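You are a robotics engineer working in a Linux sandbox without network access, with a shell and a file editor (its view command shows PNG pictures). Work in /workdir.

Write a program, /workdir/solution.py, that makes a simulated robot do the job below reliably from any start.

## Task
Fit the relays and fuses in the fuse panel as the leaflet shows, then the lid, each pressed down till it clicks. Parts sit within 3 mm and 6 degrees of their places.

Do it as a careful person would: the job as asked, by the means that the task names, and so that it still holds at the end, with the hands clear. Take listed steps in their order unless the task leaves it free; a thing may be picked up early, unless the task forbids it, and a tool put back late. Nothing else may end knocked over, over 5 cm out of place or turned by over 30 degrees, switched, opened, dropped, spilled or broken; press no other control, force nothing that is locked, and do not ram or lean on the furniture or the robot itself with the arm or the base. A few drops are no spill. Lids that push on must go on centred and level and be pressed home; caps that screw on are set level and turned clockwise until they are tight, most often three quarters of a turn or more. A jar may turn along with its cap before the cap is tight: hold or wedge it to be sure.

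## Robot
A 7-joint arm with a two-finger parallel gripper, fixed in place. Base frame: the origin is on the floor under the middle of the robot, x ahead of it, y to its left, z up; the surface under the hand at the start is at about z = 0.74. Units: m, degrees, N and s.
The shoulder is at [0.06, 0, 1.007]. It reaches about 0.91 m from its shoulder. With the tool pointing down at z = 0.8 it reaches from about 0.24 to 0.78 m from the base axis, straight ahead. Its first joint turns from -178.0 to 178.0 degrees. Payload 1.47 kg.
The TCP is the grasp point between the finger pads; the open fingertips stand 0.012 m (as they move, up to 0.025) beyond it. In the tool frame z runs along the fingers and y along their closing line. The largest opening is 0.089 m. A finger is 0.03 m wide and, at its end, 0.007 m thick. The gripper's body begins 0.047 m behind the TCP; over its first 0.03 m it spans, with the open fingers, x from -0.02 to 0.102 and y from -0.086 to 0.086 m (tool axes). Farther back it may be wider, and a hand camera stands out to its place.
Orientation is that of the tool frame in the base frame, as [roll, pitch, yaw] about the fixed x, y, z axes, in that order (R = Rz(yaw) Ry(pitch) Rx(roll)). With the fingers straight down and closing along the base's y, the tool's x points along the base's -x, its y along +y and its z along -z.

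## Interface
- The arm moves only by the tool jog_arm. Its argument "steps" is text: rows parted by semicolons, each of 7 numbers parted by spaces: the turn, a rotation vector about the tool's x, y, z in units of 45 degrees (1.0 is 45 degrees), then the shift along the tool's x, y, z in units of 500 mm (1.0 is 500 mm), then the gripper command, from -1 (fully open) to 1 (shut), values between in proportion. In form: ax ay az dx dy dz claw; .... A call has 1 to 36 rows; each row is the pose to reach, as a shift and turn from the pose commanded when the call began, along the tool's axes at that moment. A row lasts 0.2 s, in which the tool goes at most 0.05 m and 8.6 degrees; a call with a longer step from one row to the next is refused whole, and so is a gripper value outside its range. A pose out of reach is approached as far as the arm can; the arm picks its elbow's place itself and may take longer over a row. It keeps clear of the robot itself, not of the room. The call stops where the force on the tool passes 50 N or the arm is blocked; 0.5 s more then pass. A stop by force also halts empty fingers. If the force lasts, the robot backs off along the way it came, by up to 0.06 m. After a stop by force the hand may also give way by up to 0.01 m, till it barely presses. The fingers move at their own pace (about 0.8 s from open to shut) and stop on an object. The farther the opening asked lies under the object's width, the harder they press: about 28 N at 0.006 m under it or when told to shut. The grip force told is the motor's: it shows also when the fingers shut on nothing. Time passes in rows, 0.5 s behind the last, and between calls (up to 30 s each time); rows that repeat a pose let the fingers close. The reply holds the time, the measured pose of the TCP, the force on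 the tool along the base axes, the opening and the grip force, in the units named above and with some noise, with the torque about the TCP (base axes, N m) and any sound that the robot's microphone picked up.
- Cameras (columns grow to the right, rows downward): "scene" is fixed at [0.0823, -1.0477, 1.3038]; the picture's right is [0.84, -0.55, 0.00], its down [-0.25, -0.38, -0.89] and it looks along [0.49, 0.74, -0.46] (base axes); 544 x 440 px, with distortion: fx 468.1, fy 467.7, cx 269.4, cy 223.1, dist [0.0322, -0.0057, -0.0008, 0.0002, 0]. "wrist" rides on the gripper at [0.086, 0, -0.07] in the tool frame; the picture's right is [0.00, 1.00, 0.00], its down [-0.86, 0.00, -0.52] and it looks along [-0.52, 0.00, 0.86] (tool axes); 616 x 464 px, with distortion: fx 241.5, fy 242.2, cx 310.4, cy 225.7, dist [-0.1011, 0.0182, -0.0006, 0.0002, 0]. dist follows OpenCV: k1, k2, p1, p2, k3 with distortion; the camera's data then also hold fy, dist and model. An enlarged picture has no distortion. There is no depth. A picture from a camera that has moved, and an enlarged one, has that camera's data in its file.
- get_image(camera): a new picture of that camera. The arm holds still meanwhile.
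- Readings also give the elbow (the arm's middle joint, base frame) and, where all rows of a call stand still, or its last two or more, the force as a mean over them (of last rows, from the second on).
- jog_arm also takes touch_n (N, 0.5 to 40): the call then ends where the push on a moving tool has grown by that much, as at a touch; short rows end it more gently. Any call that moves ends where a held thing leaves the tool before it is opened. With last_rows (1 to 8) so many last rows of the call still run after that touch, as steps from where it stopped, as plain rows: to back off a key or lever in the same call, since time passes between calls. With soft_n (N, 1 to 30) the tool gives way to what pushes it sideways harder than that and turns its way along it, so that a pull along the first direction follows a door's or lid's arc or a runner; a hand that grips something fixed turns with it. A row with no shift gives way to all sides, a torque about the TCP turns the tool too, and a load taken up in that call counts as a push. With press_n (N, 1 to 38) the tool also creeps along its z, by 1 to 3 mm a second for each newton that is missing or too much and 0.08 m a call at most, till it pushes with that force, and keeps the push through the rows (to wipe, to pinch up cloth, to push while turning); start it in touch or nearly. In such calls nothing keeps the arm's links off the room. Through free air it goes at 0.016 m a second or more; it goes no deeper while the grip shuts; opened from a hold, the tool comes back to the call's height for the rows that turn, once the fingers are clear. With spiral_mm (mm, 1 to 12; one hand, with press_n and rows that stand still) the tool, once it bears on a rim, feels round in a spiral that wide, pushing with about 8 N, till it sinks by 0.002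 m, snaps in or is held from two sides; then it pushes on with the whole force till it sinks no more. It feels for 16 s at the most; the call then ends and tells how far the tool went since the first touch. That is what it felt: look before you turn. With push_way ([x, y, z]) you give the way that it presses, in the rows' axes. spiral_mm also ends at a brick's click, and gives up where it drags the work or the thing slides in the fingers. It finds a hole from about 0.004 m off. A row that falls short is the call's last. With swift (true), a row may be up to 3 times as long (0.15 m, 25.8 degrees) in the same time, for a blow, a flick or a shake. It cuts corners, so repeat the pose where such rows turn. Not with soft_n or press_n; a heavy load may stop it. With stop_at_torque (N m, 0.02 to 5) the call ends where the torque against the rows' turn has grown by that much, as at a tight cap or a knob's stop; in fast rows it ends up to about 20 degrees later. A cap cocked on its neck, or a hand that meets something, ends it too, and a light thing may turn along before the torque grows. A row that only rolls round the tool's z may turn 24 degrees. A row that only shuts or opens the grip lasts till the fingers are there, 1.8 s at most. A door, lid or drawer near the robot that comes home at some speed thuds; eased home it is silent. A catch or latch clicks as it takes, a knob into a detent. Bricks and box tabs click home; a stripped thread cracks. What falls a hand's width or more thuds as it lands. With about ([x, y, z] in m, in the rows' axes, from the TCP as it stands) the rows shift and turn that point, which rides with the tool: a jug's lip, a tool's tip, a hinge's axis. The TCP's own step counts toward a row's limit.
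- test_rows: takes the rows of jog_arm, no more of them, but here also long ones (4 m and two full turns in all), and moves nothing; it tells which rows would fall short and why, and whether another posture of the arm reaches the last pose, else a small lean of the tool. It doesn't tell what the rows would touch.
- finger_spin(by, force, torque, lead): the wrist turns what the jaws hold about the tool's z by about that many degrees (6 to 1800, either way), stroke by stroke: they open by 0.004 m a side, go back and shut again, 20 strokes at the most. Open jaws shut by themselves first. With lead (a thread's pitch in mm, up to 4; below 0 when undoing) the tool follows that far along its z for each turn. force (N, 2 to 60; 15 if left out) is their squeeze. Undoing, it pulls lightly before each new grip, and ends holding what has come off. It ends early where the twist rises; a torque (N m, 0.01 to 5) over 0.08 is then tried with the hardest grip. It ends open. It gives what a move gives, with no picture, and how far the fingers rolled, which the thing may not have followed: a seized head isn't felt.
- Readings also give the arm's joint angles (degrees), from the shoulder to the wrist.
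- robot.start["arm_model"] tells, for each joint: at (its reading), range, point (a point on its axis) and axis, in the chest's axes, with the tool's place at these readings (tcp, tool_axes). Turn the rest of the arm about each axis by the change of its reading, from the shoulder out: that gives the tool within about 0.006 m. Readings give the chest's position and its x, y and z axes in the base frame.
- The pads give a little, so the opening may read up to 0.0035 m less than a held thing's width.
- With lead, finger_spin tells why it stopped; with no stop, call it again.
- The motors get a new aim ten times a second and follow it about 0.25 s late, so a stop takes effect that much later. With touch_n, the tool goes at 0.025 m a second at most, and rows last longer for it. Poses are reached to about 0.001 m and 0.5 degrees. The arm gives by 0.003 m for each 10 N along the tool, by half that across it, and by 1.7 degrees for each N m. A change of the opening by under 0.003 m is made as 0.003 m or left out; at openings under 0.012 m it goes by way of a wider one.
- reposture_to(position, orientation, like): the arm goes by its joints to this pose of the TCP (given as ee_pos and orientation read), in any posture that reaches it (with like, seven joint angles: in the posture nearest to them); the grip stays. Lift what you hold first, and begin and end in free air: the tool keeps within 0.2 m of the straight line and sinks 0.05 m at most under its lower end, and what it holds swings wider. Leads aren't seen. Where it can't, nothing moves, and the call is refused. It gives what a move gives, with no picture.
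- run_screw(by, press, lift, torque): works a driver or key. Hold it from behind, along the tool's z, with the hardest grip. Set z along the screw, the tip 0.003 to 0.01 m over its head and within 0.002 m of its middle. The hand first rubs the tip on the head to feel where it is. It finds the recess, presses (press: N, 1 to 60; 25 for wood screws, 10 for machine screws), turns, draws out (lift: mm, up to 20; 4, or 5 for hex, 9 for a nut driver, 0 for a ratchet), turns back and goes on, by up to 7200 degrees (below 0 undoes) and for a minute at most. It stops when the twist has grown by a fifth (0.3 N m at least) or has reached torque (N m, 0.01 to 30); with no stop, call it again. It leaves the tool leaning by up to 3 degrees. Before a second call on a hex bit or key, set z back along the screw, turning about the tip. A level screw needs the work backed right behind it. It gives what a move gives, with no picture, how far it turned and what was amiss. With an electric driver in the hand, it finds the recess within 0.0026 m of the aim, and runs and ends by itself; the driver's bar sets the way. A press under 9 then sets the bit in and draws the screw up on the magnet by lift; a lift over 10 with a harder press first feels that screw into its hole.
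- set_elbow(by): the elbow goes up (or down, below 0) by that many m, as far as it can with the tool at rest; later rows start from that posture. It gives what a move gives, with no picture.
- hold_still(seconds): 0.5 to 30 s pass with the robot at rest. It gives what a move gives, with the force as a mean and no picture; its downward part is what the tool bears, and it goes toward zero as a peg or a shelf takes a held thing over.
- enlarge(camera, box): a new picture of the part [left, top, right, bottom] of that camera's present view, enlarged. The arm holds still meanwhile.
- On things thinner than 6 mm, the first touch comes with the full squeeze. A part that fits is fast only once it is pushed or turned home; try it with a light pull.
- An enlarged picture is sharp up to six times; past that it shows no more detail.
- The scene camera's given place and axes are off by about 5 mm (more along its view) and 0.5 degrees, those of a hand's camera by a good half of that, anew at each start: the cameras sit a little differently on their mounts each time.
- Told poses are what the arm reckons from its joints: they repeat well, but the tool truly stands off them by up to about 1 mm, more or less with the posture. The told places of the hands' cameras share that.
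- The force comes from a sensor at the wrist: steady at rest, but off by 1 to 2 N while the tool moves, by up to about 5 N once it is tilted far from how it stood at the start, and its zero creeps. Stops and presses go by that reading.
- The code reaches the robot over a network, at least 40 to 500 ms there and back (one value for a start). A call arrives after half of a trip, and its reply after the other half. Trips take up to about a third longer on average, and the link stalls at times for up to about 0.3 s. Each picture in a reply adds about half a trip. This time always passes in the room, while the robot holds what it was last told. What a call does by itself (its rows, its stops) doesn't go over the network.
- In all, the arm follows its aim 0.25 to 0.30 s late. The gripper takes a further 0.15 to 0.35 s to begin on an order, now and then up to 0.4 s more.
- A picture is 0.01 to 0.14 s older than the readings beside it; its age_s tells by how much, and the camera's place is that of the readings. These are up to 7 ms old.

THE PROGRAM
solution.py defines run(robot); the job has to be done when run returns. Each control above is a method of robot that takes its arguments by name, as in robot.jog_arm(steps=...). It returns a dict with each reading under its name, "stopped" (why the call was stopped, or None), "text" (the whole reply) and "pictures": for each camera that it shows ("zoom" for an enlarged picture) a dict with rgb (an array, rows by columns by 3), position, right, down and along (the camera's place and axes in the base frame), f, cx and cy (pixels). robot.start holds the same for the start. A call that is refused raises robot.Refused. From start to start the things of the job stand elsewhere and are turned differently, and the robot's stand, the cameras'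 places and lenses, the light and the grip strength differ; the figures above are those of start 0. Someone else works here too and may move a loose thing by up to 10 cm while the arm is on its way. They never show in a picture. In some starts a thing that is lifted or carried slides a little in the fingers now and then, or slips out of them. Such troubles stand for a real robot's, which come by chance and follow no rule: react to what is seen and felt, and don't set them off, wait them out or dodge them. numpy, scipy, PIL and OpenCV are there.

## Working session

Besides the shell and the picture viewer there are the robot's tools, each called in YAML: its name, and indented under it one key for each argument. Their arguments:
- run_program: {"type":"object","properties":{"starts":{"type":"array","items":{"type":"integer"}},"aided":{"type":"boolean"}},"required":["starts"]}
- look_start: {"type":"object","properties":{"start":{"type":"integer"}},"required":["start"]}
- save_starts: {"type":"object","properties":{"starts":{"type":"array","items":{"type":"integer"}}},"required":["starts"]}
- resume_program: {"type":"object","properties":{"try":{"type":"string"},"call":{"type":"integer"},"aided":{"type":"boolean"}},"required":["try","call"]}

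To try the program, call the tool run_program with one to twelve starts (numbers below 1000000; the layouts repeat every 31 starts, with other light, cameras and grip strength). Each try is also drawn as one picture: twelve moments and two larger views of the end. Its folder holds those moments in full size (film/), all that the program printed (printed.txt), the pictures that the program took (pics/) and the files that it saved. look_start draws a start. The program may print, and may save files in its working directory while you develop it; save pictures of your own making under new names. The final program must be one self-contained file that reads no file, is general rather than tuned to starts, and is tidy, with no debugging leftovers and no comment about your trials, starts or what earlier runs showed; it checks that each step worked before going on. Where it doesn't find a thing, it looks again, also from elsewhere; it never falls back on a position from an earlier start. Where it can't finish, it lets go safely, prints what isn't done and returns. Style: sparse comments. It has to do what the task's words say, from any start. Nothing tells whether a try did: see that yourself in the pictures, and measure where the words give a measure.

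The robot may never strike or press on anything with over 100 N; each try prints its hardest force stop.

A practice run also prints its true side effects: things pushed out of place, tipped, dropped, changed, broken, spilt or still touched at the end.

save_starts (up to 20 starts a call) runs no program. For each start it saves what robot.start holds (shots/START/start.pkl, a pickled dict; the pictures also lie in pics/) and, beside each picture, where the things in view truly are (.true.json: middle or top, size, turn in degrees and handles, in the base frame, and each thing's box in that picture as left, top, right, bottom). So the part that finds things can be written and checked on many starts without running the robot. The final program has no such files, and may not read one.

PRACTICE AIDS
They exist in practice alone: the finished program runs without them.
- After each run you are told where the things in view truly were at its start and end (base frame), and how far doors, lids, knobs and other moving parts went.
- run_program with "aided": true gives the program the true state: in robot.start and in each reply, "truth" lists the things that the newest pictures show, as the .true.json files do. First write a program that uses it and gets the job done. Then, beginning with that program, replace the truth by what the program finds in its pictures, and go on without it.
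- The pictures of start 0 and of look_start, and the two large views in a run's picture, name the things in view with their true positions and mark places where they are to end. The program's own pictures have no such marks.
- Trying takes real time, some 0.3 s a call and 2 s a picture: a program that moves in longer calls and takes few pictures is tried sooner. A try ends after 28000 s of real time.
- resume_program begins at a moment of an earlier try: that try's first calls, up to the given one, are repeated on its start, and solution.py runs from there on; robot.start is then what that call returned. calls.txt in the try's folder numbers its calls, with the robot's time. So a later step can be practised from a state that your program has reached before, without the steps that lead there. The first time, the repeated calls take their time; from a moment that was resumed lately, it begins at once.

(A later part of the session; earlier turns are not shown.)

```bash
cd /workdir && cat src/a_base.py src/b_vision.py
```

```text
"""Fit the relays, the fuses and the lid of the fuse panel."""
import heapq
import itertools

import cv2
import numpy as np
from scipy.optimize import least_squares
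from scipy.spatial.transform import Rotation

MM = 0.001
EX, EY, EZ = np.eye(3)


# ---------------------------------------------------------------- geometry

def skew(v):
    return np.array([[0.0, -v[2], v[1]], [v[2], 0.0, -v[0]], [-v[1], v[0], 0.0]])


def rotation(vector):
    angle = np.sqrt(vector[0] ** 2 + vector[1] ** 2 + vector[2] ** 2)
    if angle < 1e-12:
        return np.eye(3)
    k = skew(np.asarray(vector) / angle)
    return np.eye(3) + np.sin(angle) * k + (1 - np.cos(angle)) * k @ k


def rotvec(matrix):
    return Rotation.from_matrix(matrix).as_rotvec()


def pose(position=(0, 0, 0), matrix=None):
    out = np.eye(4)
    out[:3, 3] = position
    if matrix is not None:
        out[:3, :3] = matrix
    return out


def shift(x=0.0, y=0.0, z=0.0):
    return pose((x, y, z))


def turn(axis, degrees):
    return pose(matrix=rotation(np.asarray(axis) * np.radians(degrees)))


def inverse(t):
    return pose(-t[:3, :3].T @ t[:3, 3], t[:3, :3].T)


def apply(t, points):
    return np.asarray(points) @ t[:3, :3].T + t[:3, 3]


def unit(v):
    return np.asarray(v) / max(np.linalg.norm(v), 1e-12)


def heading(v):
    return np.degrees(np.arctan2(v[1], v[0]))


def wrap(degrees, period=360.0):
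    return (degrees + period / 2) % period - period / 2


def gap(a, b):
    """Distance and angle in degrees between two poses."""
    cosine = (np.trace(a[:3, :3].T @ b[:3, :3]) - 1) / 2
    return np.linalg.norm(a[:3, 3] - b[:3, 3]), np.degrees(np.arccos(np.clip(cosine, -1, 1)))


def blend(a, b, share):
    step = rotvec(a[:3, :3].T @ b[:3, :3])
    return pose(a[:3, 3] + share * (b[:3, 3] - a[:3, 3]), a[:3, :3] @ rotation(share * step))


def tool_down(position, yaw, lean=0.0):
    """Fingers down, camera toward `yaw`; a positive lean lifts the camera's side."""
    return pose(position) @ turn(EZ, yaw) @ turn(EY, -lean) @ turn(EX, 180)


# -------------------------------------------------------------- kinematics

class Kinematics:
    def __init__(self, start):
        model = start["arm_model"]
        chest = pose(start["chest position"], np.array(start["chest axes"]).T)
        self.at = np.radians(model["at"])
        self.low, self.high = np.radians(model["range"]).T
        self.points = apply(chest, model["point"])
        self.axes = np.array([unit(chest[:3, :3] @ a) for a in model["axis"]])
        tool = Rotation.from_matrix(np.array(model["tool_axes"]).T).as_matrix()
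        self.tool = chest @ pose(model["tcp"], tool)
        self.shoulder = self.points[0]
        self.cross = np.array([skew(a) for a in self.axes])
        self.cross2 = self.cross @ self.cross

    def forward(self, q):
        """Tool pose, and each joint's point and axis."""
        d = (q - self.at)[:, None, None]
        turns = np.eye(3) + np.sin(d) * self.cross + (1 - np.cos(d)) * self.cross2
        r, t = np.eye(3), np.zeros(3)
        points, axes = np.empty((7, 3)), np.empty((7, 3))
        for i in range(7):
            points[i], axes[i] = r @ self.points[i] + t, r @ self.axes[i]
            r = r @ turns[i]
            t = points[i] - r @ self.points[i]
        return pose(t, r) @ self.tool, points, axes

    def solve(self, target, seed, rounds=40):
        """Joint angles near the seed that reach the target, or None."""
        q = np.array(seed, float)
        margin = np.radians(4)
        low, high = self.low + margin, self.high - margin
        low[3] = np.radians(27)
        for _ in range(rounds):
            tool, points, axes = self.forward(q)
            miss = np.r_[target[:3, 3] - tool[:3, 3], 0.3 * rotvec(target[:3, :3] @ tool[:3, :3].T)]
            if miss @ miss < 1e-7:
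                return q
            jac = np.vstack([np.cross(axes, tool[:3, 3] - points).T, 0.3 * axes.T])
            free = np.array([1, 1, 0.3, 1, 1, 1, 1.0])
            for _ in range(2):
                step = free * (jac.T @ np.linalg.solve((jac * free) @ jac.T + 1e-4 * np.eye(6), miss))
                stuck = ((q <= low) & (step < 0)) | ((q >= high) & (step > 0))
                if not stuck.any():
                    break
                free[stuck] = 0
            q = np.clip(q + step * min(1, 0.5 / max(np.abs(step).max(), 1e-9)), low, high)
        return None

    def postures(self, target):
        """Elbow-up postures that reach the target, the roomiest first."""
        wrist = apply(target, (0, 0, -0.247)) - self.shoulder
        reach = np.linalg.norm(wrist)
        if reach > 0.73:
            return []
        bearing = heading(wrist)
        last = wrap(bearing - heading(target[:3, 0] + 0.01 * target[:3, 2]))
        arm = np.interp(reach, [0.3, 0.5, 0.7], [-15, 15, 55]), np.interp(reach, [0.3, 0.5, 0.7], [130, 95, 40])
        found = []
        for roll in [last] + [last - 360 * np.sign(last)] * bool(abs(last) > 110):
            seed = np.radians([bearing, arm[0], 0, arm[1], 0, 70, np.clip(roll, -160, 160)])
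            q = self.solve(target, seed)
            if q is not None and abs(q[2]) < np.radians(60):
                found.append(q)
        return sorted(found, key=lambda q: -self.room(q))

    def room(self, q):
        return np.degrees(np.minimum(q - self.low, self.high - q).min())


# ------------------------------------------------------------------ camera

CAMERA = pose((0.086, 0, -0.0706), np.array([[0, 1, 0], [-0.8563, 0, -0.5165], [-0.5165, 0, 0.8563]]).T)


class View:
    """One picture of the wrist camera; `mount` corrects the told camera pose."""

    def __init__(self, picture, mount):
        self.rgb = np.asarray(picture["rgb"], np.float32)
        axes = np.array([picture["right"], picture["down"], picture["along"]]).T
        self.told = pose(picture["position"], Rotation.from_matrix(axes).as_matrix())
        self.mount = mount
        self.focal = np.array([picture["f"], picture.get("fy", picture["f"])])
        self.centre = np.array([picture["cx"], picture["cy"]])
        self.dist = np.array(picture.get("dist", np.zeros(5)), float)
        self.size = np.array(self.rgb.shape[1::-1])
        self.screens = []
        self.cache = {}

    @property
    def camera(self):
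        return self.told @ self.mount

    def pixels(self, points):
        """Pixels of points that are given in the camera's frame."""
        xy = points[..., :2] / np.maximum(points[..., 2:], 1e-3)
        if self.dist.any():
            k1, k2, p1, p2, k3 = self.dist
            x, y = xy[..., 0], xy[..., 1]
            r2 = np.minimum(x * x + y * y, 4.0)
            k = 1 + r2 * (k1 + r2 * (k2 + r2 * k3))
            xy = np.stack([x * k + 2 * p1 * x * y + p2 * (r2 + 2 * x * x),
                           y * k + 2 * p2 * x * y + p1 * (r2 + 2 * y * y)], -1)
        return xy * self.focal + self.centre

    def project(self, points):
        return self.pixels(apply(inverse(self.camera), points))

    def inside(self, pixels, border=0):
        return np.all((pixels >= border) & (pixels <= self.size - 1 - border), -1)

    def on_plane(self, pixels, height):
        """Where the rays through these pixels meet a level plane."""
        matrix = np.array([[self.focal[0], 0, self.centre[0]], [0, self.focal[1], self.centre[1]], [0, 0, 1]])
        xy = cv2.undistortPoints(np.array(pixels, float).reshape(-1, 1, 2), matrix, self.dist)[:, 0]
        camera = self.camera
        rays = np.c_[xy, np.ones(len(xy))] @ camera[:3, :3].T
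        return camera[:3, 3] + rays * (height - camera[2, 3]) / np.minimum(rays[:, 2:], -1e-3)

    def colours(self, pixels, image=None):
        image = self.rgb if image is None else image
        grid = pixels.astype(np.float32).reshape(len(pixels), -1, 2)
        out = cv2.remap(image, grid, None, cv2.INTER_LINEAR, borderMode=cv2.BORDER_REPLICATE)
        return out.reshape(pixels.shape[:-1] + image.shape[2:])

    def slopes(self, blur):
        """The blurred picture, and its gradients along the columns and the rows."""
        blur = max(round(2 * blur) / 2, 0.5)
        if blur not in self.cache:
            soft = cv2.GaussianBlur(self.rgb, (0, 0), blur)
            gain = np.hypot(blur, 1.0) / 8
            self.cache[blur] = soft, *(cv2.Sobel(soft, cv2.CV_32F, *order, scale=gain) for order in ((1, 0), (0, 1)))
        return self.cache[blur]

    def hidden(self, points):
        """Which of these points lie behind the hand or another known thing."""
        out = np.zeros(len(points), bool)
        for place, solid in self.screens:
            back = inverse(place)
            out |= solid.blocks(apply(back, self.camera[:3, 3]), apply(back, points))
        return out


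# ------------------------------------------------------------------ shapes

BRIGHT, DARK, EITHER = np.ones(3), -np.ones(3), np.zeros(3)


def spaced(half, step):
    count = max(int(round(2 * half / step)), 1)
    return (np.arange(count) + 0.5) * 2 * half / count - half


def rounded_edges(eye, points, tangents, a, b, radius):
    """Where edges between the faces a and b show: points, tangents, outward ways, and which are creases."""
    sight = eye - points
    sight /= np.linalg.norm(sight, axis=1, keepdims=True)
    normals = np.cross(tangents, sight)
    normals /= np.linalg.norm(normals, axis=1, keepdims=True) + 1e-12
    na, nb = (normals * a).sum(1), (normals * b).sum(1)
    normals *= np.sign(na + nb + 1e-12)[:, None]
    crease = np.minimum((sight * a).sum(1), (sight * b).sum(1)) > 0.2
    keep = crease | (na * nb >= 0)
    points = points + radius * np.where(crease[:, None], (a + b) / 2 ** 0.5, normals)
    return points[keep], tangents[keep], normals[keep], crease[keep]


class Block:
    """A box with rounded edges, given by its ranges in mm."""

    def __init__(self, x, y, z, tint=EITHER, radius=0.0, trim=0.0, step=1.5, weight=1.0, floor=True):
        low, high = np.array([x, y, z], float).T * MM
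        self.middle, self.half = (low + high) / 2, (high - low) / 2
        self.tint, self.radius, self.weight = tint, radius * MM, weight
        core = self.half - self.radius
        rows = []
        for i, j, k in ((0, 1, 2), (1, 2, 0), (2, 0, 1)):
            if core[i] - trim * MM < 0.6 * MM:
                continue
            for along, sj, sk in itertools.product(spaced(core[i] - trim * MM, step * MM), (-1, 1), (-1, 1)):
                t, a, b = np.eye(3)[i], sj * np.eye(3)[j], sk * np.eye(3)[k]
                if floor or a[2] + b[2] >= 0:
                    rows.append([self.middle + along * t + core[j] * a + core[k] * b, t, a, b])
        self.rim = np.array(rows).reshape(-1, 4, 3).transpose(1, 0, 2)

    def outline(self, eye):
        return rounded_edges(eye, *self.rim, self.radius)

    def blocks(self, eye, points):
        rays = points - eye
        rays[np.abs(rays) < 1e-9] = 1e-9
        half = np.maximum(self.half - 0.3 * self.radius, 1e-5)
        t1, t2 = (self.middle - half - eye) / rays, (self.middle + half - eye) / rays
        near, far = np.minimum(t1, t2).max(1), np.maximum(t1, t2).min(1)
        return (near < far) & (near < 1 - 1e-3) & (far > 0)


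class Can(Block):
    """An upright cylinder with a rounded top."""

    def __init__(self, radius, z, rounding):
        super().__init__((-radius, radius), (-radius, radius), z, radius=rounding)
        self.girth = radius * MM

    def outline(self, eye):
        bearing = np.arctan2(eye[1], eye[0])
        spread = np.arccos(min(self.girth / (np.hypot(eye[0], eye[1]) + 1e-9), 1))
        heights = self.middle[2] + spaced(self.half[2] - self.radius, 1.5 * MM)
        sides = np.repeat([bearing - spread, bearing + spread], len(heights))
        out = np.c_[np.cos(sides), np.sin(sides), 0 * sides]
        wall = (self.girth * out + np.outer(np.tile(heights, 2), EZ), np.tile(EZ, (len(out), 1)), out,
                np.zeros(len(out), bool))
        ring = np.arange(48) * np.pi / 24
        radial = np.c_[np.cos(ring), np.sin(ring), 0 * ring]
        rim = (self.girth - self.radius) * radial + (self.middle[2] + self.half[2] - self.radius) * EZ
        top = rounded_edges(eye, rim, np.cross(EZ, radial), radial, np.tile(EZ, (48, 1)), self.radius)
        return [np.concatenate(pair) for pair in zip(wall, top)]

    def blocks(self, eye, points):
        rays = points - eye
        rays[np.abs(rays) < 1e-9] = 1e-9
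        a, b = (rays[:, :2] ** 2).sum(1), rays[:, :2] @ eye[:2]
        root = np.sqrt(np.maximum(b * b - a * (eye[:2] @ eye[:2] - (self.girth - 0.3 * self.radius) ** 2), 0))
        z1, z2 = [(self.middle[2] + s * (self.half[2] - 0.3 * self.radius) - eye[2]) / rays[:, 2] for s in (-1, 1)]
        near = np.maximum((-b - root) / a, np.minimum(z1, z2))
        far = np.minimum((-b + root) / a, np.maximum(z1, z2))
        return (near < far) & (near < 1 - 1e-3) & (far > 0)


class Patch:
    """A level rectangle that is brighter or darker than what surrounds it."""

    def __init__(self, x, y, z, tint, step=2.0, weight=1.0):
        low, high = np.array([x, y, (z, z)], float).T * MM
        middle, half = (low + high) / 2, (high - low) / 2
        self.tint, self.weight = tint, weight
        rows = []
        for i, sign in itertools.product((0, 1), (-1, 1)):
            t, out = np.eye(3)[i], sign * np.eye(3)[1 - i]
            for along in spaced(half[i] - 0.6 * MM, min(step * MM, half[i] / 3 + 0.4 * MM)):
                rows.append([middle + along * t + half[1 - i] * out, t, out])
        self.rim = np.array(rows).transpose(1, 0, 2)

    def outline(self, eye):
        return *self.rim, np.zeros(self.rim.shape[1], bool)

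    def blocks(self, eye, points):
        return np.zeros(len(points), bool)


def agreement(fall, colour, tints):
    """How well colour steps go with the expected tint, from 0 to 1."""
    ratio = fall / (colour + 15)
    signed = (ratio * tints[:, None]).sum(2) / (np.linalg.norm(tints, axis=1)[:, None] + 1e-9)
    return np.where(tints.any(1)[:, None], np.clip(5 * signed / (np.linalg.norm(ratio, axis=2) + 1e-6), 0, 1), 1)


class Outline:
    """The visible edges of a shape at a pose, as samples in one view."""

    def __init__(self, view, shape, place):
        local = inverse(view.camera) @ place
        eye = inverse(local)[:3, 3]
        pieces = [solid.outline(eye) for solid in shape]
        points, tangents, normals, crease = (np.concatenate(v) for v in zip(*pieces))
        owner = np.repeat(np.arange(len(shape)), [len(p[0]) for p in pieces])
        seen = apply(local, points)
        pixels = view.pixels(seen)
        along = view.pixels(apply(local, points + MM * tangents)) - pixels
        outward = view.pixels(apply(local, points + MM * normals)) - pixels
        length = np.linalg.norm(along, axis=1)
        scale = view.focal[0] * MM / np.maximum(seen[:, 2], 0.01)
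        keep = (seen[:, 2] > 0.03) & view.inside(pixels, 3) & (length > 0.25 * scale)
        for i, solid in enumerate(shape):
            if not isinstance(solid, Patch):
                keep &= (owner == i) | ~solid.blocks(eye, points + 0.2 * MM * normals)
        keep[keep] = ~view.hidden(apply(place, points[keep]))
        across = np.c_[along[:, 1], -along[:, 0]] / (length[:, None] + 1e-9)
        across *= np.where((across * outward).sum(1) < 0, -1, 1)[:, None]
        self.points, self.pixels, self.across = points[keep], pixels[keep], across[keep]
        self.owner, self.scale, self.crease = owner[keep], scale[keep], crease[keep]
        self.tints = np.array([solid.tint for solid in shape])[self.owner] * ~self.crease[:, None]
        self.weights = np.array([solid.weight for solid in shape])[self.owner] * np.where(self.crease, 0.5, 1)
        self.weights *= np.minimum(length / scale, 1)[keep]

    def find_edges(self, view, reach):
        """Offset in pixels from each sample to the edge within `reach` mm, and that edge's strength."""
        reach = np.maximum(reach * self.scale, 1.5)[:, None]
        span = int(np.ceil(np.median(reach) * 1.3)) + 4
        steps = np.arange(-span, span + 1.0)
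        side = np.c_[-self.across[:, 1], self.across[:, 0]] * np.clip(0.35 * self.scale, 0.5, 2.0)[:, None]
        line = self.pixels[:, None] + steps[:, None] * self.across[:, None]
        profile = sum(view.colours(line + k * side[:, None]) for k in (-2, -1, 0, 1, 2)) / 5
        fall = (profile[:, :-4] + 2 * profile[:, 1:-3] - 2 * profile[:, 3:-1] - profile[:, 4:]) / 6
        power, gate = np.linalg.norm(fall, axis=2), agreement(fall, profile[:, 2:-2], self.tints)
        left, mid, right = power[:, :-2], power[:, 1:-1], power[:, 2:]
        steps = steps[3:-3]
        strength = (mid * gate[:, 1:-1]) * ((mid >= left) & (mid >= right))
        best = (strength / (strength + 12) * np.exp(-0.5 * (steps / reach) ** 2)).argmax(1)
        at = np.arange(len(best)), best
        bend = np.minimum(left[at] - 2 * mid[at] + right[at], -1e-6)
        return steps[best] + np.clip(0.5 * (left[at] - right[at]) / bend, -0.5, 0.5), strength[at]


def sweep(view, shape, place, ways, span, step=1.0, most=90):
    """Slides an outline up to `span` mm along two ways; gives its best score and pose."""
    line = Outline(view, shape, place)
    if len(line.points) < 12:
        return 0.0, place
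    some = np.linspace(0, len(line.points) - 1, min(most, len(line.points))).astype(int)
    points, pixels, across = apply(place, line.points[some]), line.pixels[some], line.across[some]
    rates = np.stack([view.project(points + MM * np.asarray(way)) - pixels for way in ways], 1)
    ticks = np.arange(-span, span + step / 2, step)
    offsets = np.stack(np.meshgrid(ticks, ticks), -1).reshape(-1, 2)
    spots = pixels[:, None] + offsets @ rates
    colour, columns, rows = (view.colours(spots, image) for image in view.slopes(0.6 * step * np.median(line.scale)))
    ax, ay = across.T.astype(np.float32)[:, :, None, None]
    fall = -(columns * ax + rows * ay)
    strength = np.linalg.norm(fall, axis=2) * agreement(fall, colour, line.tints[some].astype(np.float32))
    strength = np.maximum(strength - np.linalg.norm(columns * ay - rows * ax, axis=2), 0)
    scores = line.weights[some] @ (strength / (strength + 6) - 0.25) * len(line.points) / len(some)
    return scores.max(), shift(*(offsets[scores.argmax()] * MM) @ np.asarray(ways)) @ place


class Fit:
    """Fits parameters so that outlines lie on picture edges.

    `scene(x)` lists (view, shape, pose) for the parameters x, which start at zero;
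    `spread` is how far each of them is believed to stray.
    """

    def __init__(self, scene, spread, reaches=(2.5, 1.5, 1.0, 0.6, 0.4), faint=3.0):
        spread = np.array(spread, float)
        self.x = np.zeros(len(spread))
        self.support, self.evidence, self.seen, self.error, self.shares = 0.0, 0.0, 0, spread, {}
        for reach in reaches:
            marks = []
            for view, shape, place in scene(self.x):
                line = Outline(view, shape, place)
                if len(line.points) < 3:
                    marks.append(None)
                    continue
                offset, strength = line.find_edges(view, reach)
                marks.append((line, line.pixels + offset[:, None] * line.across, strength))
            if not any(marks):
                return

            def misses(x):
                return np.concatenate([
                    ((view.project(apply(place, m[0].points)) - m[1]) * m[0].across).sum(1) / m[0].scale
                    for (view, _, place), m in zip(scene(x), marks) if m])

            found = [m for m in marks if m]
            strength = np.concatenate([m[2] for m in found])
            weights = np.concatenate([m[0].weights for m in found])
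            pixel = np.concatenate([1 / m[0].scale for m in found])
            trust = strength ** 2 / (strength ** 2 + faint ** 2)
            miss = misses(self.x)
            jac = np.array([(misses(self.x + 1e-3 * s * e) - miss) / 1e-3
                            for s, e in zip(spread, np.eye(len(spread)))]).T
            noise = 0.25 + 0.5 * pixel
            step = np.zeros(len(spread))
            for _ in range(4):
                soft = np.maximum(0.4 * reach, 0.5 * pixel)
                w = weights * trust / (1 + ((miss + jac @ step) / soft) ** 2) / noise ** 2
                normal = (jac.T * w) @ jac + np.eye(len(spread))
                step = -np.linalg.solve(normal, jac.T @ (w * miss) + self.x / spread)
            self.x = self.x + step * spread
        hits = trust * (np.abs(miss + jac @ step) < 0.25 + 0.6 * pixel)
        owner = np.concatenate([m[0].owner for m in found])
        self.shares = {i: (hits[owner == i].sum(), (owner == i).sum()) for i in np.unique(owner)}
        self.support, self.seen = (weights * hits).sum() / weights.sum(), len(hits)
        self.evidence = (weights * (hits - 0.4)).sum()
        self.error = np.sqrt(np.diag(np.linalg.inv(normal))) * spread


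def twist(x):
    return pose(x[:3], rotation(x[3:6]))


def slide(x):
    """A small move on a level surface: x, y, turn, z."""
    return pose((x[0], x[1], x[3]), rotation(x[2] * EZ))


def about(point, move):
    """The same move, turning about a point."""
    return pose(point) @ move @ pose(-np.asarray(point))
```

```bash
cd /workdir && cat src/c_things.py src/d_room.py
```

```text
# ------------------------------------------------------------------ things
# A part's frame: origin under its body, z up, x along its slots.

TABLE = 0.74
HALF_TURN = turn(EZ, 180)
TINTS = {"yellow": (0.5, 0.3, -0.8), "orange": (0.7, -0.1, -0.6), "red": (0.8, -0.4, -0.4),
         "green": (-0.6, 0.8, -0.2), "blue": (-0.6, -0.2, 0.8), "purple": (0.0, -0.8, 0.5),
         "black": DARK, "white": EITHER, "flasher": EITHER, "fuse": EITHER, "relay": EITHER}
HUES = {"red": 0, "orange": 23, "yellow": 49, "green": 135, "blue": 222, "purple": 265}
FUSES = ("yellow", "orange", "red", "green", "blue", "fuse")
FUSE_BLADE, RELAY_BLADE = 12.5, 11.0


def blades(xs, ys, width, length):
    return [Block((x - width / 2, x + width / 2), (y - 0.5, y + 0.5), (-length, 0), radius=0.3, trim=1.3, step=1.0)
            for x in xs for y in ys]


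def part_shape(kind):
    tint = np.array(TINTS[kind])
    if kind in FUSES:
        return [Block((-14, 14), (-4, 4), (0, 20), tint, 0.7),
                Block((-14.5, 14.5), (-4.6, 4.6), (19, 22), tint, 0.3, floor=False), *blades((-8, 8), (0,), 8, FUSE_BLADE)]
    pins = blades((-6, 6), (-8, 8), 6.3, RELAY_BLADE)
    if kind == "flasher":
        return [Block((-14, 14), (-14, 14), (0, 6), DARK, 0.8), Can(13, (6, 32), 2.0), *pins]
    return [Block((-14, 14), (-14, 14), (0, 27), tint, 1.2), *pins]


SHAPES = {kind: part_shape(kind) for kind in TINTS}


class Part:
    def __init__(self, kind, place):
        self.kind, self.place, self.shape = kind, place, SHAPES[kind]
        self.fuse = kind in FUSES
        self.blade = (FUSE_BLADE if self.fuse else RELAY_BLADE) * MM
        self.height = (22 if self.fuse else 32 if kind == "flasher" else 27) * MM
        self.half = np.array((14.5, 4.5) if self.fuse else (14, 14)) * MM
        (a, b), (c, d) = self.half / MM, (12, 0.5) if self.fuse else (9.2, 8.5)
        self.ranges = [((-a, a), (-b, b), (0, self.height / MM)), ((-c, c), (-d, d), (-self.blade / MM, 0))]
        self.corners = np.array([corner for box in self.ranges for corner in itertools.product(*box)]) * MM

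    @property
    def middle(self):
        return apply(self.place, (0, 0, self.height / 2))

    @property
    def upright(self):
        return self.place[2, 2] > 0.97

    @property
    def lying(self):
        return max(abs(self.place[2, 1]), 0 if self.fuse else abs(self.place[2, 0])) > 0.99

    @property
    def level(self):
        """How low the fingertips may go beside it."""
        bottom = apply(self.place, self.corners[:8])[:, 2].min()
        return TABLE if bottom < TABLE + 3 * MM else bottom + 2 * MM

    def laid(self, spot, yaw, roll=0):
        """Its pose on its side on the table, with its top toward `yaw`."""
        place = turn(EZ, yaw + 90) @ turn(EX, 90) @ turn(EZ, roll) @ shift(z=-self.height / 2)
        return shift(spot[0], spot[1], TABLE + self.half[1]) @ place


# The panel's frame: origin in the middle of its deck, x from the fuses to the relays.
DECK_HEIGHT, RACK_HEIGHT, RIM_HEIGHT = 35 * MM, 16 * MM, 5 * MM
FUSE_SOCKETS = [shift(-24 * MM, (88 - 22 * k) * MM) for k in range(9)]
RELAY_SOCKETS = [shift(27 * MM, (82 - 41 * k) * MM) for k in range(5)]
RACK_SLOTS = ([shift(-35 * MM, (72 - 36 * k) * MM) for k in range(5)]
              + [shift(35 * MM, (54 - 36 * k) * MM) for k in range(4)])
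RACK_PAIRS = [shift(0, 60 * k * MM) for k in range(-2, 3)]

# The leaflet's steps: the kind of part and its socket, counted from the left.
STEPS = [("black", 0), ("black", 2), ("flasher", 4), ("purple", 3), ("white", 1), ("yellow", 1), ("yellow", 4),
         ("yellow", 7), ("green", 3), ("green", 6), ("orange", 2), ("orange", 8), ("red", 5), ("blue", 0)]


def slots(places, length, offsets=(0,)):
    return [Patch((x - length / 2, x + length / 2), (y + d - 1.33, y + d + 1.33), 0, DARK)
            for x, y in (p[:2, 3] / MM for p in places) for d in offsets]


STRIPS = [Patch((x - 5, x + 5), (-105, 105), 0.3, BRIGHT) for x in (-49.5, 3.5)]
PANEL = STRIPS + slots(FUSE_SOCKETS, 26.3) + slots(RELAY_SOCKETS, 20.9, (-8, 8))
FUSE_RACK = [Patch((-60.2, 60.2), (-95.5, 95.5), 0, EITHER, weight=0.3)] + slots(RACK_SLOTS, 26.3)
RELAY_RACK = [Patch((-25, 25), (-145.5, 145.5), 0, EITHER, weight=0.3)] + slots(RACK_PAIRS, 20.9, (-8, 8))
LID = [Block((-59.5, 59.5), (-113.5, 113.5), (0, 60), step=4, weight=0.3),
       Block((-7, 7), (-30, 30), (60, 74), DARK, 1.5)]
LEAFLET = [Patch((0, 297), (-210, 210), 0, BRIGHT, step=5)]
RIMS = [Block(*ranges, (0, 4.5))
        for places, a, b in ((FUSE_SOCKETS, 15.5, 5.5), (RELAY_SOCKETS, 15, 15))
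        for x, y in (p[:2, 3] / MM for p in places)
        for ranges in (((x - a - 2, x + a + 2), (y - b - 2, y - b)), ((x - a - 2, x + a + 2), (y + b, y + b + 2)),
                       ((x - a - 2, x - a), (y - b, y + b)), ((x + a, x + a + 2), (y - b, y + b)))]


def fingertip(width):
    """How far the fingertips stand beyond the TCP at this opening."""
    return np.interp(width / MM, [0, 15, 29, 45, 60, 70, 80, 89], [24.9, 25.5, 25.3, 24, 21.6, 19.3, 16, 12]) * MM


def hand_ranges(width):
    """The hand as boxes in the tool frame, in mm: pads first, the camera last."""
    w, tip = width / 2 / MM, fingertip(width) / MM
    link = min(w + 52, 87)
    return [((-15, 15), (w, w + 7), (tip - 45, tip)), ((-15, 15), (-w - 7, -w), (tip - 45, tip)),
            ((-9, 9), (w + 7, w + 14), (tip - 45, tip - 13)), ((-9, 9), (-w - 14, -w - 7), (tip - 45, tip - 13)),
            ((-15, 15), (w, w + 22), (tip - 60, tip - 40)), ((-15, 15), (-w - 22, -w), (tip - 60, tip - 40)),
            ((-15, 15), (-link, link), (-85, tip - 55)), ((-27, 27), (-52, 52), (-80, -42)),
            ((-37, 37), (-52, 52), (-225, -80)), ((-57, -30), (-17, 17), (-130, -81)),
            ((30, 85), (-8, 8), (-128, -88)), ((72, 108), (-15, 15), (-107, -61))]


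# -------------------------------------------------------------------- room

CRUISE = 0.092


def boxes(place, ranges):
    """Rows of centre, half sizes and axes, for boxes given by their ranges in mm."""
    ranges = np.array(ranges, float) * MM
    axes = np.tile(place[:3, :3].T.ravel(), (len(ranges), 1))
    return np.c_[apply(place, ranges.mean(2)), (ranges[:, :, 1] - ranges[:, :, 0]) / 2, axes]


def separation(a, b, near=0.03):
    """For each box of a, a lower bound of its distance to the boxes of b; it is tight up to `near`."""
    between = b[None, :, :3] - a[:, None, :3]
    rough = (np.linalg.norm(between, axis=2) - np.linalg.norm(a[:, 3:6], axis=1)[:, None]
             - np.linalg.norm(b[:, 3:6], axis=1))
    i, j = np.nonzero(rough < near)
    u, v = a[i, 6:].reshape(-1, 3, 3), b[j, 6:].reshape(-1, 3, 3)
    crossed = np.cross(u[:, :, None], v[:, None]).reshape(-1, 9, 3)
    ways = np.concatenate([u, v, crossed], 1)
    ways = ways / np.maximum(np.linalg.norm(ways, axis=2, keepdims=True), 1e-3)
    spans = sum(np.abs(ways @ axes.transpose(0, 2, 1)) @ half[:, :, None]
                for axes, half in ((u, a[i, 3:6]), (v, b[j, 3:6])))
    rough[i, j] = (np.abs(ways @ between[i, j][:, :, None]) - spans).max((1, 2), initial=-1)
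    return rough.min(1, initial=1.0)


def lowest(rows):
    return rows[:, 2] - (np.abs(rows[:, 8::3]) * rows[:, 3:6]).sum(1)


def link(a, b, radius):
    way = unit(b - a)
    side = unit(np.cross(way, EZ + 0.01 * EX))
    return np.r_[(a + b) / 2, np.linalg.norm(b - a) / 2 + radius / 2, radius, radius, way, side, np.cross(way, side)]


CABLE = np.array([(56, -60, -22), (100, -60, -25), (148, -108, -28), (163, -260, -28), (225, -332, -28),
                  (600, -335, -28)]) * MM
RANGES = {"panel": [((-60, 60), (-114, 114), (-35, -11)), ((-56, 56), (-110, 110), (-12, 0)),
                    ((-42, 44), (-100, 100), (0, 5)), ((-14, 14), (-134, 134), (-35, -24))],
          "fuse rack": [((-60.2, 60.2), (-95.5, 95.5), (-16, 0))],
          "relay rack": [((-25, 25), (-145.5, 145.5), (-16, 0))],
          "leaflet": [((-5, 302), (-215, 215), (-130, 4))],
          "lid": [((-59.5, 59.5), (-113.5, 113.5), (0, 60)), ((-7, 7), (-30, 30), (60, 74))]}


class Room:
    """What is known to stand on the table: poses of the large things, loose parts and seated parts."""

    def __init__(self):
        self.things, self.parts, self.seated = {}, [], []

    def large_boxes(self, without=None):
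        rows = [boxes(place, RANGES[name]) for name, place in self.things.items() if name != without]
        if "panel" in self.things:
            cable = apply(self.things["panel"], CABLE)
            rows.append([link(a, b, 7 * MM) for a, b in zip(cable, cable[1:])])
        return np.concatenate([np.zeros((0, 15))] + rows)

    def small_boxes(self, without=None):
        rows = [boxes(part.place, part.ranges) for part in self.parts + self.seated if part is not without]
        return np.concatenate([np.zeros((0, 15))] + rows)

    def boxes(self, without=None):
        return np.r_[self.large_boxes(without), self.small_boxes(without)]


def clearance(tool, width, obstacles, load=None):
    """The room round the hand and its load; the fingertips may be down at the table."""
    hand = boxes(tool, hand_ranges(width))
    body = hand if load is None else np.r_[hand, boxes(tool @ load[0], load[1])]
    return min(separation(body, obstacles).min(), lowest(hand[4:]).min() - TABLE)


def lifted(tool, load=None):
    """The same pose, raised till the hand and its load pass over the things on the table."""
    body = boxes(tool, hand_ranges(0.03))
    if load is not None:
        body = np.r_[body, boxes(tool @ load[0], load[1])]
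    return shift(z=max(TABLE + CRUISE - lowest(body).min(), 0)) @ tool
```

```bash
cd /workdir && cat src/e_arm.py src/i_plans.py
```

```text
# --------------------------------------------------------------------- arm

OPEN = 0.089


class Failed(Exception):
    """A step did not work."""


def straight(start, goal, step=0.03):
    distance, angle = gap(start, goal)
    count = int(np.ceil(max(distance / step, angle / 7, 1)))
    return [blend(start, goal, k / count) for k in range(1, count + 1)]


class Arm:
    def __init__(self, robot, room):
        self.robot, self.room = robot, room
        self.lens = robot.start["pictures"]["wrist"]
        self.load = None
        self.kinematics = Kinematics(robot.start)
        self.mount = np.eye(4)
        self.opening = OPEN
        self.clicks = 0
        self.unreached = []
        self.note(robot.start)

    def note(self, reply):
        self.tool = pose(reply["ee_pos"], Rotation.from_euler("xyz", reply["orientation"], degrees=True).as_matrix())
        self.joints = np.radians(reply["joint angles"])
        self.force = np.array(reply.get("mean force", reply["ft_force"]), float)
        self.width, self.squeeze = reply["width"], reply["grip_force"]
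        self.stopped, self.text = reply["stopped"], reply["text"]
        self.clicks += any(sound in self.text.lower() for sound in ("snap", "click"))
        trace_reply(self, reply)  # DEV

    def follow(self, path, **options):
        """One call through these poses, each a row."""
        claw = np.clip(1 - 2 * self.opening / OPEN, -1, 1)
        back = inverse(self.tool)
        rows = [[*np.degrees(rotvec(step[:3, :3])) / 45, *step[:3, 3] / 0.5, claw] for step in (back @ p for p in path)]
        steps = ";".join(" ".join(f"{v:.6f}" for v in row) for row in rows)
        self.note(self.robot.jog_arm(steps=steps, **options))

    def along(self, path, **options):
        """Through all these poses; tells whether it ran to its end."""
        for first in range(0, len(path), 22):
            self.follow(path[first:first + 22], **options)
            if self.stopped:
                return False
        return True

    def move(self, goal, step=0.03, rest=1, **options):
        return self.along(straight(self.tool, goal, step) + [goal] * rest, **options)

    def settle(self, goal):
        """A short move, made good once if it ends off."""
        self.move(goal, 0.01)
        distance, angle = gap(self.tool, goal)
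        if distance > 0.8 * MM or angle > 0.6:
            self.move(goal, 0.01)

    def rise(self, height, step=0.03):
        return self.move(shift(z=height) @ self.tool, step)

    def feel(self, way, force=2.5, step=2 * MM):
        """Move along `way` till something is touched; tells whether it was."""
        return not self.move(shift(*way) @ self.tool, step, rest=0, touch_n=force)

    def press(self, spot, limit, floor, zero):
        """Pushes down over a spot till a click, the force limit or the floor height; tells whether it clicked.

        A push makes the arm give outward, so each step steers against that.
        """
        clicks = self.clicks
        outward = unit(self.tool[:2, 3] - self.kinematics.shoulder[:2])
        for _ in range(24):
            force = self.force - zero
            if force[2] > limit or self.tool[2, 3] < floor:
                break
            side = 0.12 * MM * force[:2] + 0.5 * (spot - self.tool[:2, 3]) - 0.4 * MM * outward * (force[2] > 2)
            self.follow([shift(*np.clip(side, -1.5 * MM, 1.5 * MM), -2.2 * MM) @ self.tool] * 2)
            if self.clicks > clicks or self.stopped:
                break
        return self.clicks > clicks

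    def grip(self, opening):
        self.opening = opening
        self.follow([self.tool])

    def open(self):
        if self.opening < OPEN:
            self.grip(OPEN)

    def pause(self):
        self.note(self.robot.hold_still(seconds=0.5))

    def reposture(self, goal, joints):
        angles = Rotation.from_matrix(goal[:3, :3]).as_euler("xyz", degrees=True)
        self.note(self.robot.reposture_to(position=goal[:3, 3].tolist(), orientation=angles.tolist(),
                                          like=np.degrees(joints).tolist()))

    def posture(self, goal, obstacles=None, spare=0):
        """The nearest joint angles for a pose that keep the forearm clear and `spare` degrees of room; or None."""
        if any(distance < 0.01 and angle < 5 for distance, angle in (gap(goal, other) for other in self.unreached)):
            return None
        found = [q for q in self.kinematics.postures(goal) if self.kinematics.room(q) > spare]
        for q in sorted(found, key=lambda q: np.abs(q - self.joints).max() + 10 * (self.kinematics.room(q) < 15)):
            if obstacles is None or self.arm_clearance(q, obstacles) > 5 * MM:
                return q
        return None

    def arm_clearance(self, joints, obstacles):
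        points = self.kinematics.forward(joints)[1]
        links = np.array([link(points[3], points[5], 0.055), link(points[5], points[6], 0.04)])
        return min(separation(links, obstacles).min(), lowest(links[:1]).min() - TABLE)

    def lifted(self, tool):
        return lifted(tool, self.load)

    def route(self, stops, obstacles):
        """Poses that lead from posture to posture, or None if something is in the way."""
        path = [self.lifted(self.kinematics.forward(stops[0])[0])]
        for a, b in zip(stops, stops[1:]):
            count = int(np.ceil(np.degrees(np.abs(b - a).max()) / 1.5)) + 1
            last = None
            for q in np.linspace(a, b, count + 1)[1:]:
                tool = self.lifted(self.kinematics.forward(q)[0])
                distance, angle = gap(path[-1], tool)
                if last is not None and (distance > 0.035 or angle > 7):
                    path += straight(path[-1], last, 0.035)
                    if min(clearance(last, self.opening, obstacles, self.load), self.arm_clearance(q, obstacles)) < 4 * MM:
                        return None
                last = tool
            path += straight(path[-1], last, 0.035)
        return path

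    def travel(self, goal, without=None):
        """Up, across and down to a pose that is free from above."""
        obstacles = self.room.boxes(without)
        top = self.lifted(goal)
        if gap(self.lifted(self.tool), self.tool)[0] > 2 * MM:
            self.move(self.lifted(self.tool), rest=0)
            self.check()
        end = self.posture(top, obstacles)
        if end is None:
            raise Failed("a pose is out of reach")
        bearing = heading(goal[:3, 3] + self.tool[:3, 3])
        detour = self.posture(turn(EZ, bearing) @ tool_down((0.42, 0, TABLE + 0.2), 0))
        path = self.route([self.joints, end], obstacles) or self.route([self.joints, detour, end], obstacles)
        if path is None:
            raise Failed("the way is blocked")
        self.along(path[1:-1] + straight(path[-2], top, 0.04) + [top])
        self.check()
        drift = np.degrees(np.abs(self.joints - end).max())
        trace("travel", len(path), "drift", drift, np.degrees(self.joints))  # DEV
        if drift > 25 or gap(self.tool, top)[0] > 4 * MM or gap(self.tool, top)[1] > 3:
            try:
                self.reposture(top, end)
            except self.robot.Refused:
                trace("reposture refused", show(inverse(top) @ self.tool))  # DEV
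                pass
        if gap(self.tool, top)[0] > 4 * MM or gap(self.tool, top)[1] > 3:
            self.unreached.append(top)
            raise Failed("the arm found no way")
        if gap(top, goal)[0] > MM:
            self.descend(goal)

    def descend(self, goal):
        if not self.move(goal, 0.005, touch_n=6):
            self.move(self.lifted(self.tool))
            raise Failed("something is in the way")

    def check(self):
        if self.stopped:
            raise Failed(self.stopped)

    def screened(self, picture):
        view = View(picture, self.mount)
        tool = view.told @ inverse(CAMERA)
        view.screens = [(tool, Block(*ranges, step=50)) for ranges in hand_ranges(self.width + 1.5 * MM)[:6]]
        view.screens += [(tool, Block(*hand_ranges(self.width)[7], step=50))]
        return view

    def look(self):
        return self.screened(self.robot.get_image(camera="wrist")["pictures"]["wrist"])

    def zoom(self, point, radius):
        """An enlarged picture of what lies within `radius` of a point."""
        lens = View(self.lens, self.mount)
        lens.told = self.tool @ CAMERA
        ball = np.asarray(point) + radius * np.r_[np.eye(3), -np.eye(3)] @ lens.camera[:3, :3].T
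        pixels = lens.project(ball)
        half = np.maximum((pixels.max(0) - pixels.min(0)) / lens.size, 1 / 6).max() * lens.size / 2
        half = np.minimum(half, lens.size / 2)
        middle = np.clip(lens.project(np.asarray(point)), half, lens.size - half)
        box = [int(round(v)) for v in (*(middle - half), *(middle + half))]
        return self.screened(self.robot.enlarge(camera="wrist", box=box)["pictures"]["zoom"])


def aimed(point, distance, yaw, lean, above=0):
    """The tool pose at which the camera sees a point from a distance, so many degrees above its axis."""
    tool = tool_down((0, 0, 0), yaw, lean)
    return shift(*(np.asarray(point) - apply(tool @ CAMERA @ turn(EX, above), (0, 0, distance)))) @ tool


# ---------------------------------------------------------------- planning

TILT = -23.0
RELEASE = 8 * MM


class Grip:
    """Where the tool goes to take a thing, how wide that is there, and how far the fingers open."""

    def __init__(self, tool, span, opening, widest=None):
        self.tool, self.span, self.opening, self.widest = tool, span, opening, widest or span

    @property
    def depth(self):
        """The height of the fingertips' lowest edge once they have closed."""
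        return lowest(boxes(self.tool, hand_ranges(self.span)[:2])).min()


def edge_pose(edge, yaw, lean, span):
    """The tool pose at which the fingertips' lowest edge stands at a point."""
    return tool_down(edge, yaw, lean) @ shift(15 * MM if lean > 0 else -15 * MM, 0, -fingertip(span))


def centred_pose(spot, yaw, lean, span):
    """The tool pose at which the pads close on what lies on a spot."""
    back = 15 * MM * (1 - abs(lean) / 45) * abs(1 - abs(lean) / 45) * (1 if lean > 0 else -1)
    return edge_pose(spot - back * turn(EZ, yaw)[:3, 0], yaw, lean, span)


def tilted_grips(part):
    """Slanting grips on a lying part that let the hand stand it up, as (cost, grip)."""
    axis, span = part.place[:3, 2], 2 * part.half[0]
    edge = np.r_[(part.place[:3, 3] + axis * (25 if part.fuse else 21) * MM)[:2], part.level]
    tool = edge_pose(edge, heading(axis), TILT, span)
    return [(0.2 * (14 - extra) + 0.3 * abs(aside), Grip(tool @ shift(y=aside * MM), span, span + extra * MM))
            for extra, aside in ((14, 0), (10, 0), (7, 0), (11, 2), (11, -2), (14, 4), (14, -4))]


def top_grips(part):
    """Grips from above on a standing part, closing along its slots, as (cost, grip)."""
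    span = 26 * MM if part.kind == "flasher" else 2 * part.half[0]
    spot = part.place[:3, 3] + (8 * MM + fingertip(span)) * EZ
    yaws = [heading(part.place[:3, 1]) + half for half in (0, 180)]
    return [(0.02 * abs(wrap(yaw - heading(spot) + 45)) + 0.3 * (12 - extra),
             Grip(tool_down(spot, yaw), span, span + extra * MM)) for yaw in yaws for extra in (12, 7)]


def any_grips(part):
    """All grips by which a part may be carried, as (cost, grip)."""
    corners = apply(part.place, part.corners)
    found = []
    for axis, span in enumerate((*2 * part.half, part.height + part.blade)):
        if abs(part.place[2, axis]) > 0.6:
            continue
        for side, skew in itertools.product((90, -90), (0, 12, -12, 24, -24, 36, -36)):
            yaw = heading(part.place[:3, axis]) + side + skew
            ahead, across = turn(EZ, yaw)[:3, :2].T
            extent = corners @ across
            middle = part.middle + across * ((extent.max() + extent.min()) / 2 - part.middle @ across)
            for lean, along, (extra, aside), up in itertools.product(
                    (0, 15, 30, 45, 57, -20, -40), (0, 5, -5, 10, -10), ((14, 0), (7, 0), (12, 3), (12, -3)),
                    (0, 3) if part.fuse else (0, 7, 13)):
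                if part.fuse and (axis == 2 and (lean or up or along) or abs(lean) > 20 and abs(along) > 5):
                    continue
                spot = np.r_[(middle + MM * (along * ahead + aside * across))[:2], part.level + up * MM]
                cost = 0.25 * abs(skew) + 0.04 * abs(lean) + 0.3 * (abs(along) + abs(aside)) + 0.2 * (14 - extra)
                cost += up * (1.0 if part.fuse else 0.15) + 2 * (axis == 2) + 0.005 * abs(wrap(yaw - heading(spot)))
                widest = np.ptp(extent)
                found.append((cost, Grip(centred_pose(spot, yaw, lean, span), span, widest + extra * MM, widest)))
    return found


def lid_grips(place):
    found = []
    for lean, quarter in itertools.product(range(0, 61, 6), range(4)):
        span = (60 if quarter % 2 == 0 else 14) * MM
        yaw = heading(place[:3, 0]) + 90 * quarter
        tool = centred_pose(apply(place, (0, 0, 62 * MM)), yaw, lean, span)
        found.append((0.1 * lean + 2 * (span > 0.03), Grip(tool, span, span + 20 * MM)))
    return found


class Planner:
    """Chooses grips and places that the arm reaches without touching anything else."""

    def __init__(self, arm, room):
        self.arm, self.room = arm, room

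    def reaches(self, tool, obstacles, load=None, spare=7):
        top = self.arm.posture(lifted(tool, load), obstacles, spare)
        low = None if top is None else self.arm.kinematics.solve(tool, top)
        return (low is not None and self.arm.kinematics.room(low) > spare
                and self.arm.arm_clearance(low, obstacles) > 5 * MM)

    def choose(self, grips, thing, least=1.0 * MM, then=lambda grip: True):
        """The cheapest grip that has room, is in reach and leads on; or None."""
        obstacles = self.room.boxes(thing)
        queue = [(cost, k, False) for k, (cost, _) in enumerate(grips)]
        heapq.heapify(queue)
        verdicts = {}
        while queue:
            cost, k, measured = heapq.heappop(queue)
            grip = grips[k][1]
            key = grip.tool[:3, :3].round(3).tobytes()
            if not verdicts.get(key, True):
                continue
            if not measured:
                free = min(clearance(grip.tool, width, obstacles) for width in (grip.opening, grip.span))
                if free >= least:
                    heapq.heappush(queue, (cost + 2 * max(5 - free / MM, 0), k, True))
            elif self.reaches(grip.tool, obstacles) and then(grip):
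                return grip
            else:
                verdicts[key] = False
        return None

    def free_spots(self, part):
        """Places before the panel with room round them, the best first."""
        obstacles = self.room.boxes(part)
        ticks = itertools.product(np.arange(-0.28, -0.1, 0.025), np.arange(-0.5, 0.51, 0.025), [-DECK_HEIGHT])
        spots = apply(self.room.things["panel"], list(ticks))
        probes = np.c_[spots, np.tile(np.r_[MM, MM, 0.03, np.eye(3).ravel()], (len(spots), 1))]
        free = separation(probes, obstacles, 0.1)
        radius = np.linalg.norm(spots[:, :2], axis=1)
        cost = -np.minimum(free, 0.085) + 0.3 * np.abs(radius - 0.5) + 0.03 * np.linalg.norm(spots - part.middle, axis=1)
        chosen = []
        for k in np.argsort(cost):
            if free[k] > 0.035 and all(np.linalg.norm(spots[k] - other) > 0.045 for other in chosen):
                chosen.append(spots[k])
        return chosen[:12]

    def place_for(self, part, held, width, places, grips):
        """The first of these poses at which a held part can be let go and taken again by one of `grips`."""
        obstacles = self.room.boxes(part)
        others = self.room.small_boxes(part)
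        for free, spare in ((8 * MM, 15), (3 * MM, 7)):
            for place in places:
                tool = place @ inverse(held)
                if (min(clearance(tool, width + RELEASE, obstacles), separation(boxes(place, part.ranges), others).min()) > free
                        and self.reaches(tool, obstacles, (held, part.ranges), spare)
                        and self.choose(grips(Part(part.kind, place)), part, free)):
                    return place
        return None

    def stand(self, part, held, width):
        """Where to stand a held part: a fuse in a slot of its rack, a relay on its blades."""
        if part.fuse:
            rack = self.room.things["fuse rack"]
            places = [rack @ RACK_SLOTS[k] @ half for k in (2, 1, 3, 6, 7, 0, 4, 5, 8) for half in (np.eye(4), HALF_TURN)]
            places.sort(key=lambda place: (place @ inverse(held))[1, 2] < 0)
        else:
            pointing = heading(held[2, :3])
            places = [shift(*spot[:2], TABLE + part.blade) @ turn(EZ, heading(spot) + swing - pointing)
                      for spot in self.free_spots(part) for swing in (75, -75, 100, -100, 50, -50)]
        return self.place_for(part, held, width, places, top_grips)

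    def berth(self, part, held, width):
        """Where to lay a held part so that it can be stood up afterwards."""
        rolls = []
        for roll in range(0, 360, 180 if part.fuse else 90):
            tool = part.laid((0, 0), 0, roll) @ inverse(held)
            if abs(tool[2, 1]) < 0.4 and tool[2, 2] < -0.45 and tool[2, 0] > -0.75:
                rolls.append((tool[2, 2], roll))
        if not rolls:
            return None
        places = [part.laid(spot, heading(spot) + swing, min(rolls)[1])
                  for spot in self.free_spots(part) for swing in (45, -45, 80, -80, 0, 110, -110)]
        return self.place_for(part, held, width, places, tilted_grips)

    def grip_for(self, part):
        """The grip for a part's next move and what to do by it: seat, stand or lay; or None."""
        def has(target):
            return lambda grip: target(part, inverse(grip.tool) @ part.place, grip.widest) is not None

        if part.upright:
            grip = self.choose(top_grips(part), part)
            if grip:
                return grip, "seat"
        if part.lying:
            grip = self.choose(tilted_grips(part), part, 2 * MM, has(self.stand))
            if grip:
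                return grip, "stand"
        grip = self.choose(any_grips(part), part, then=has(self.berth))
        return grip and (grip, "lay")
```

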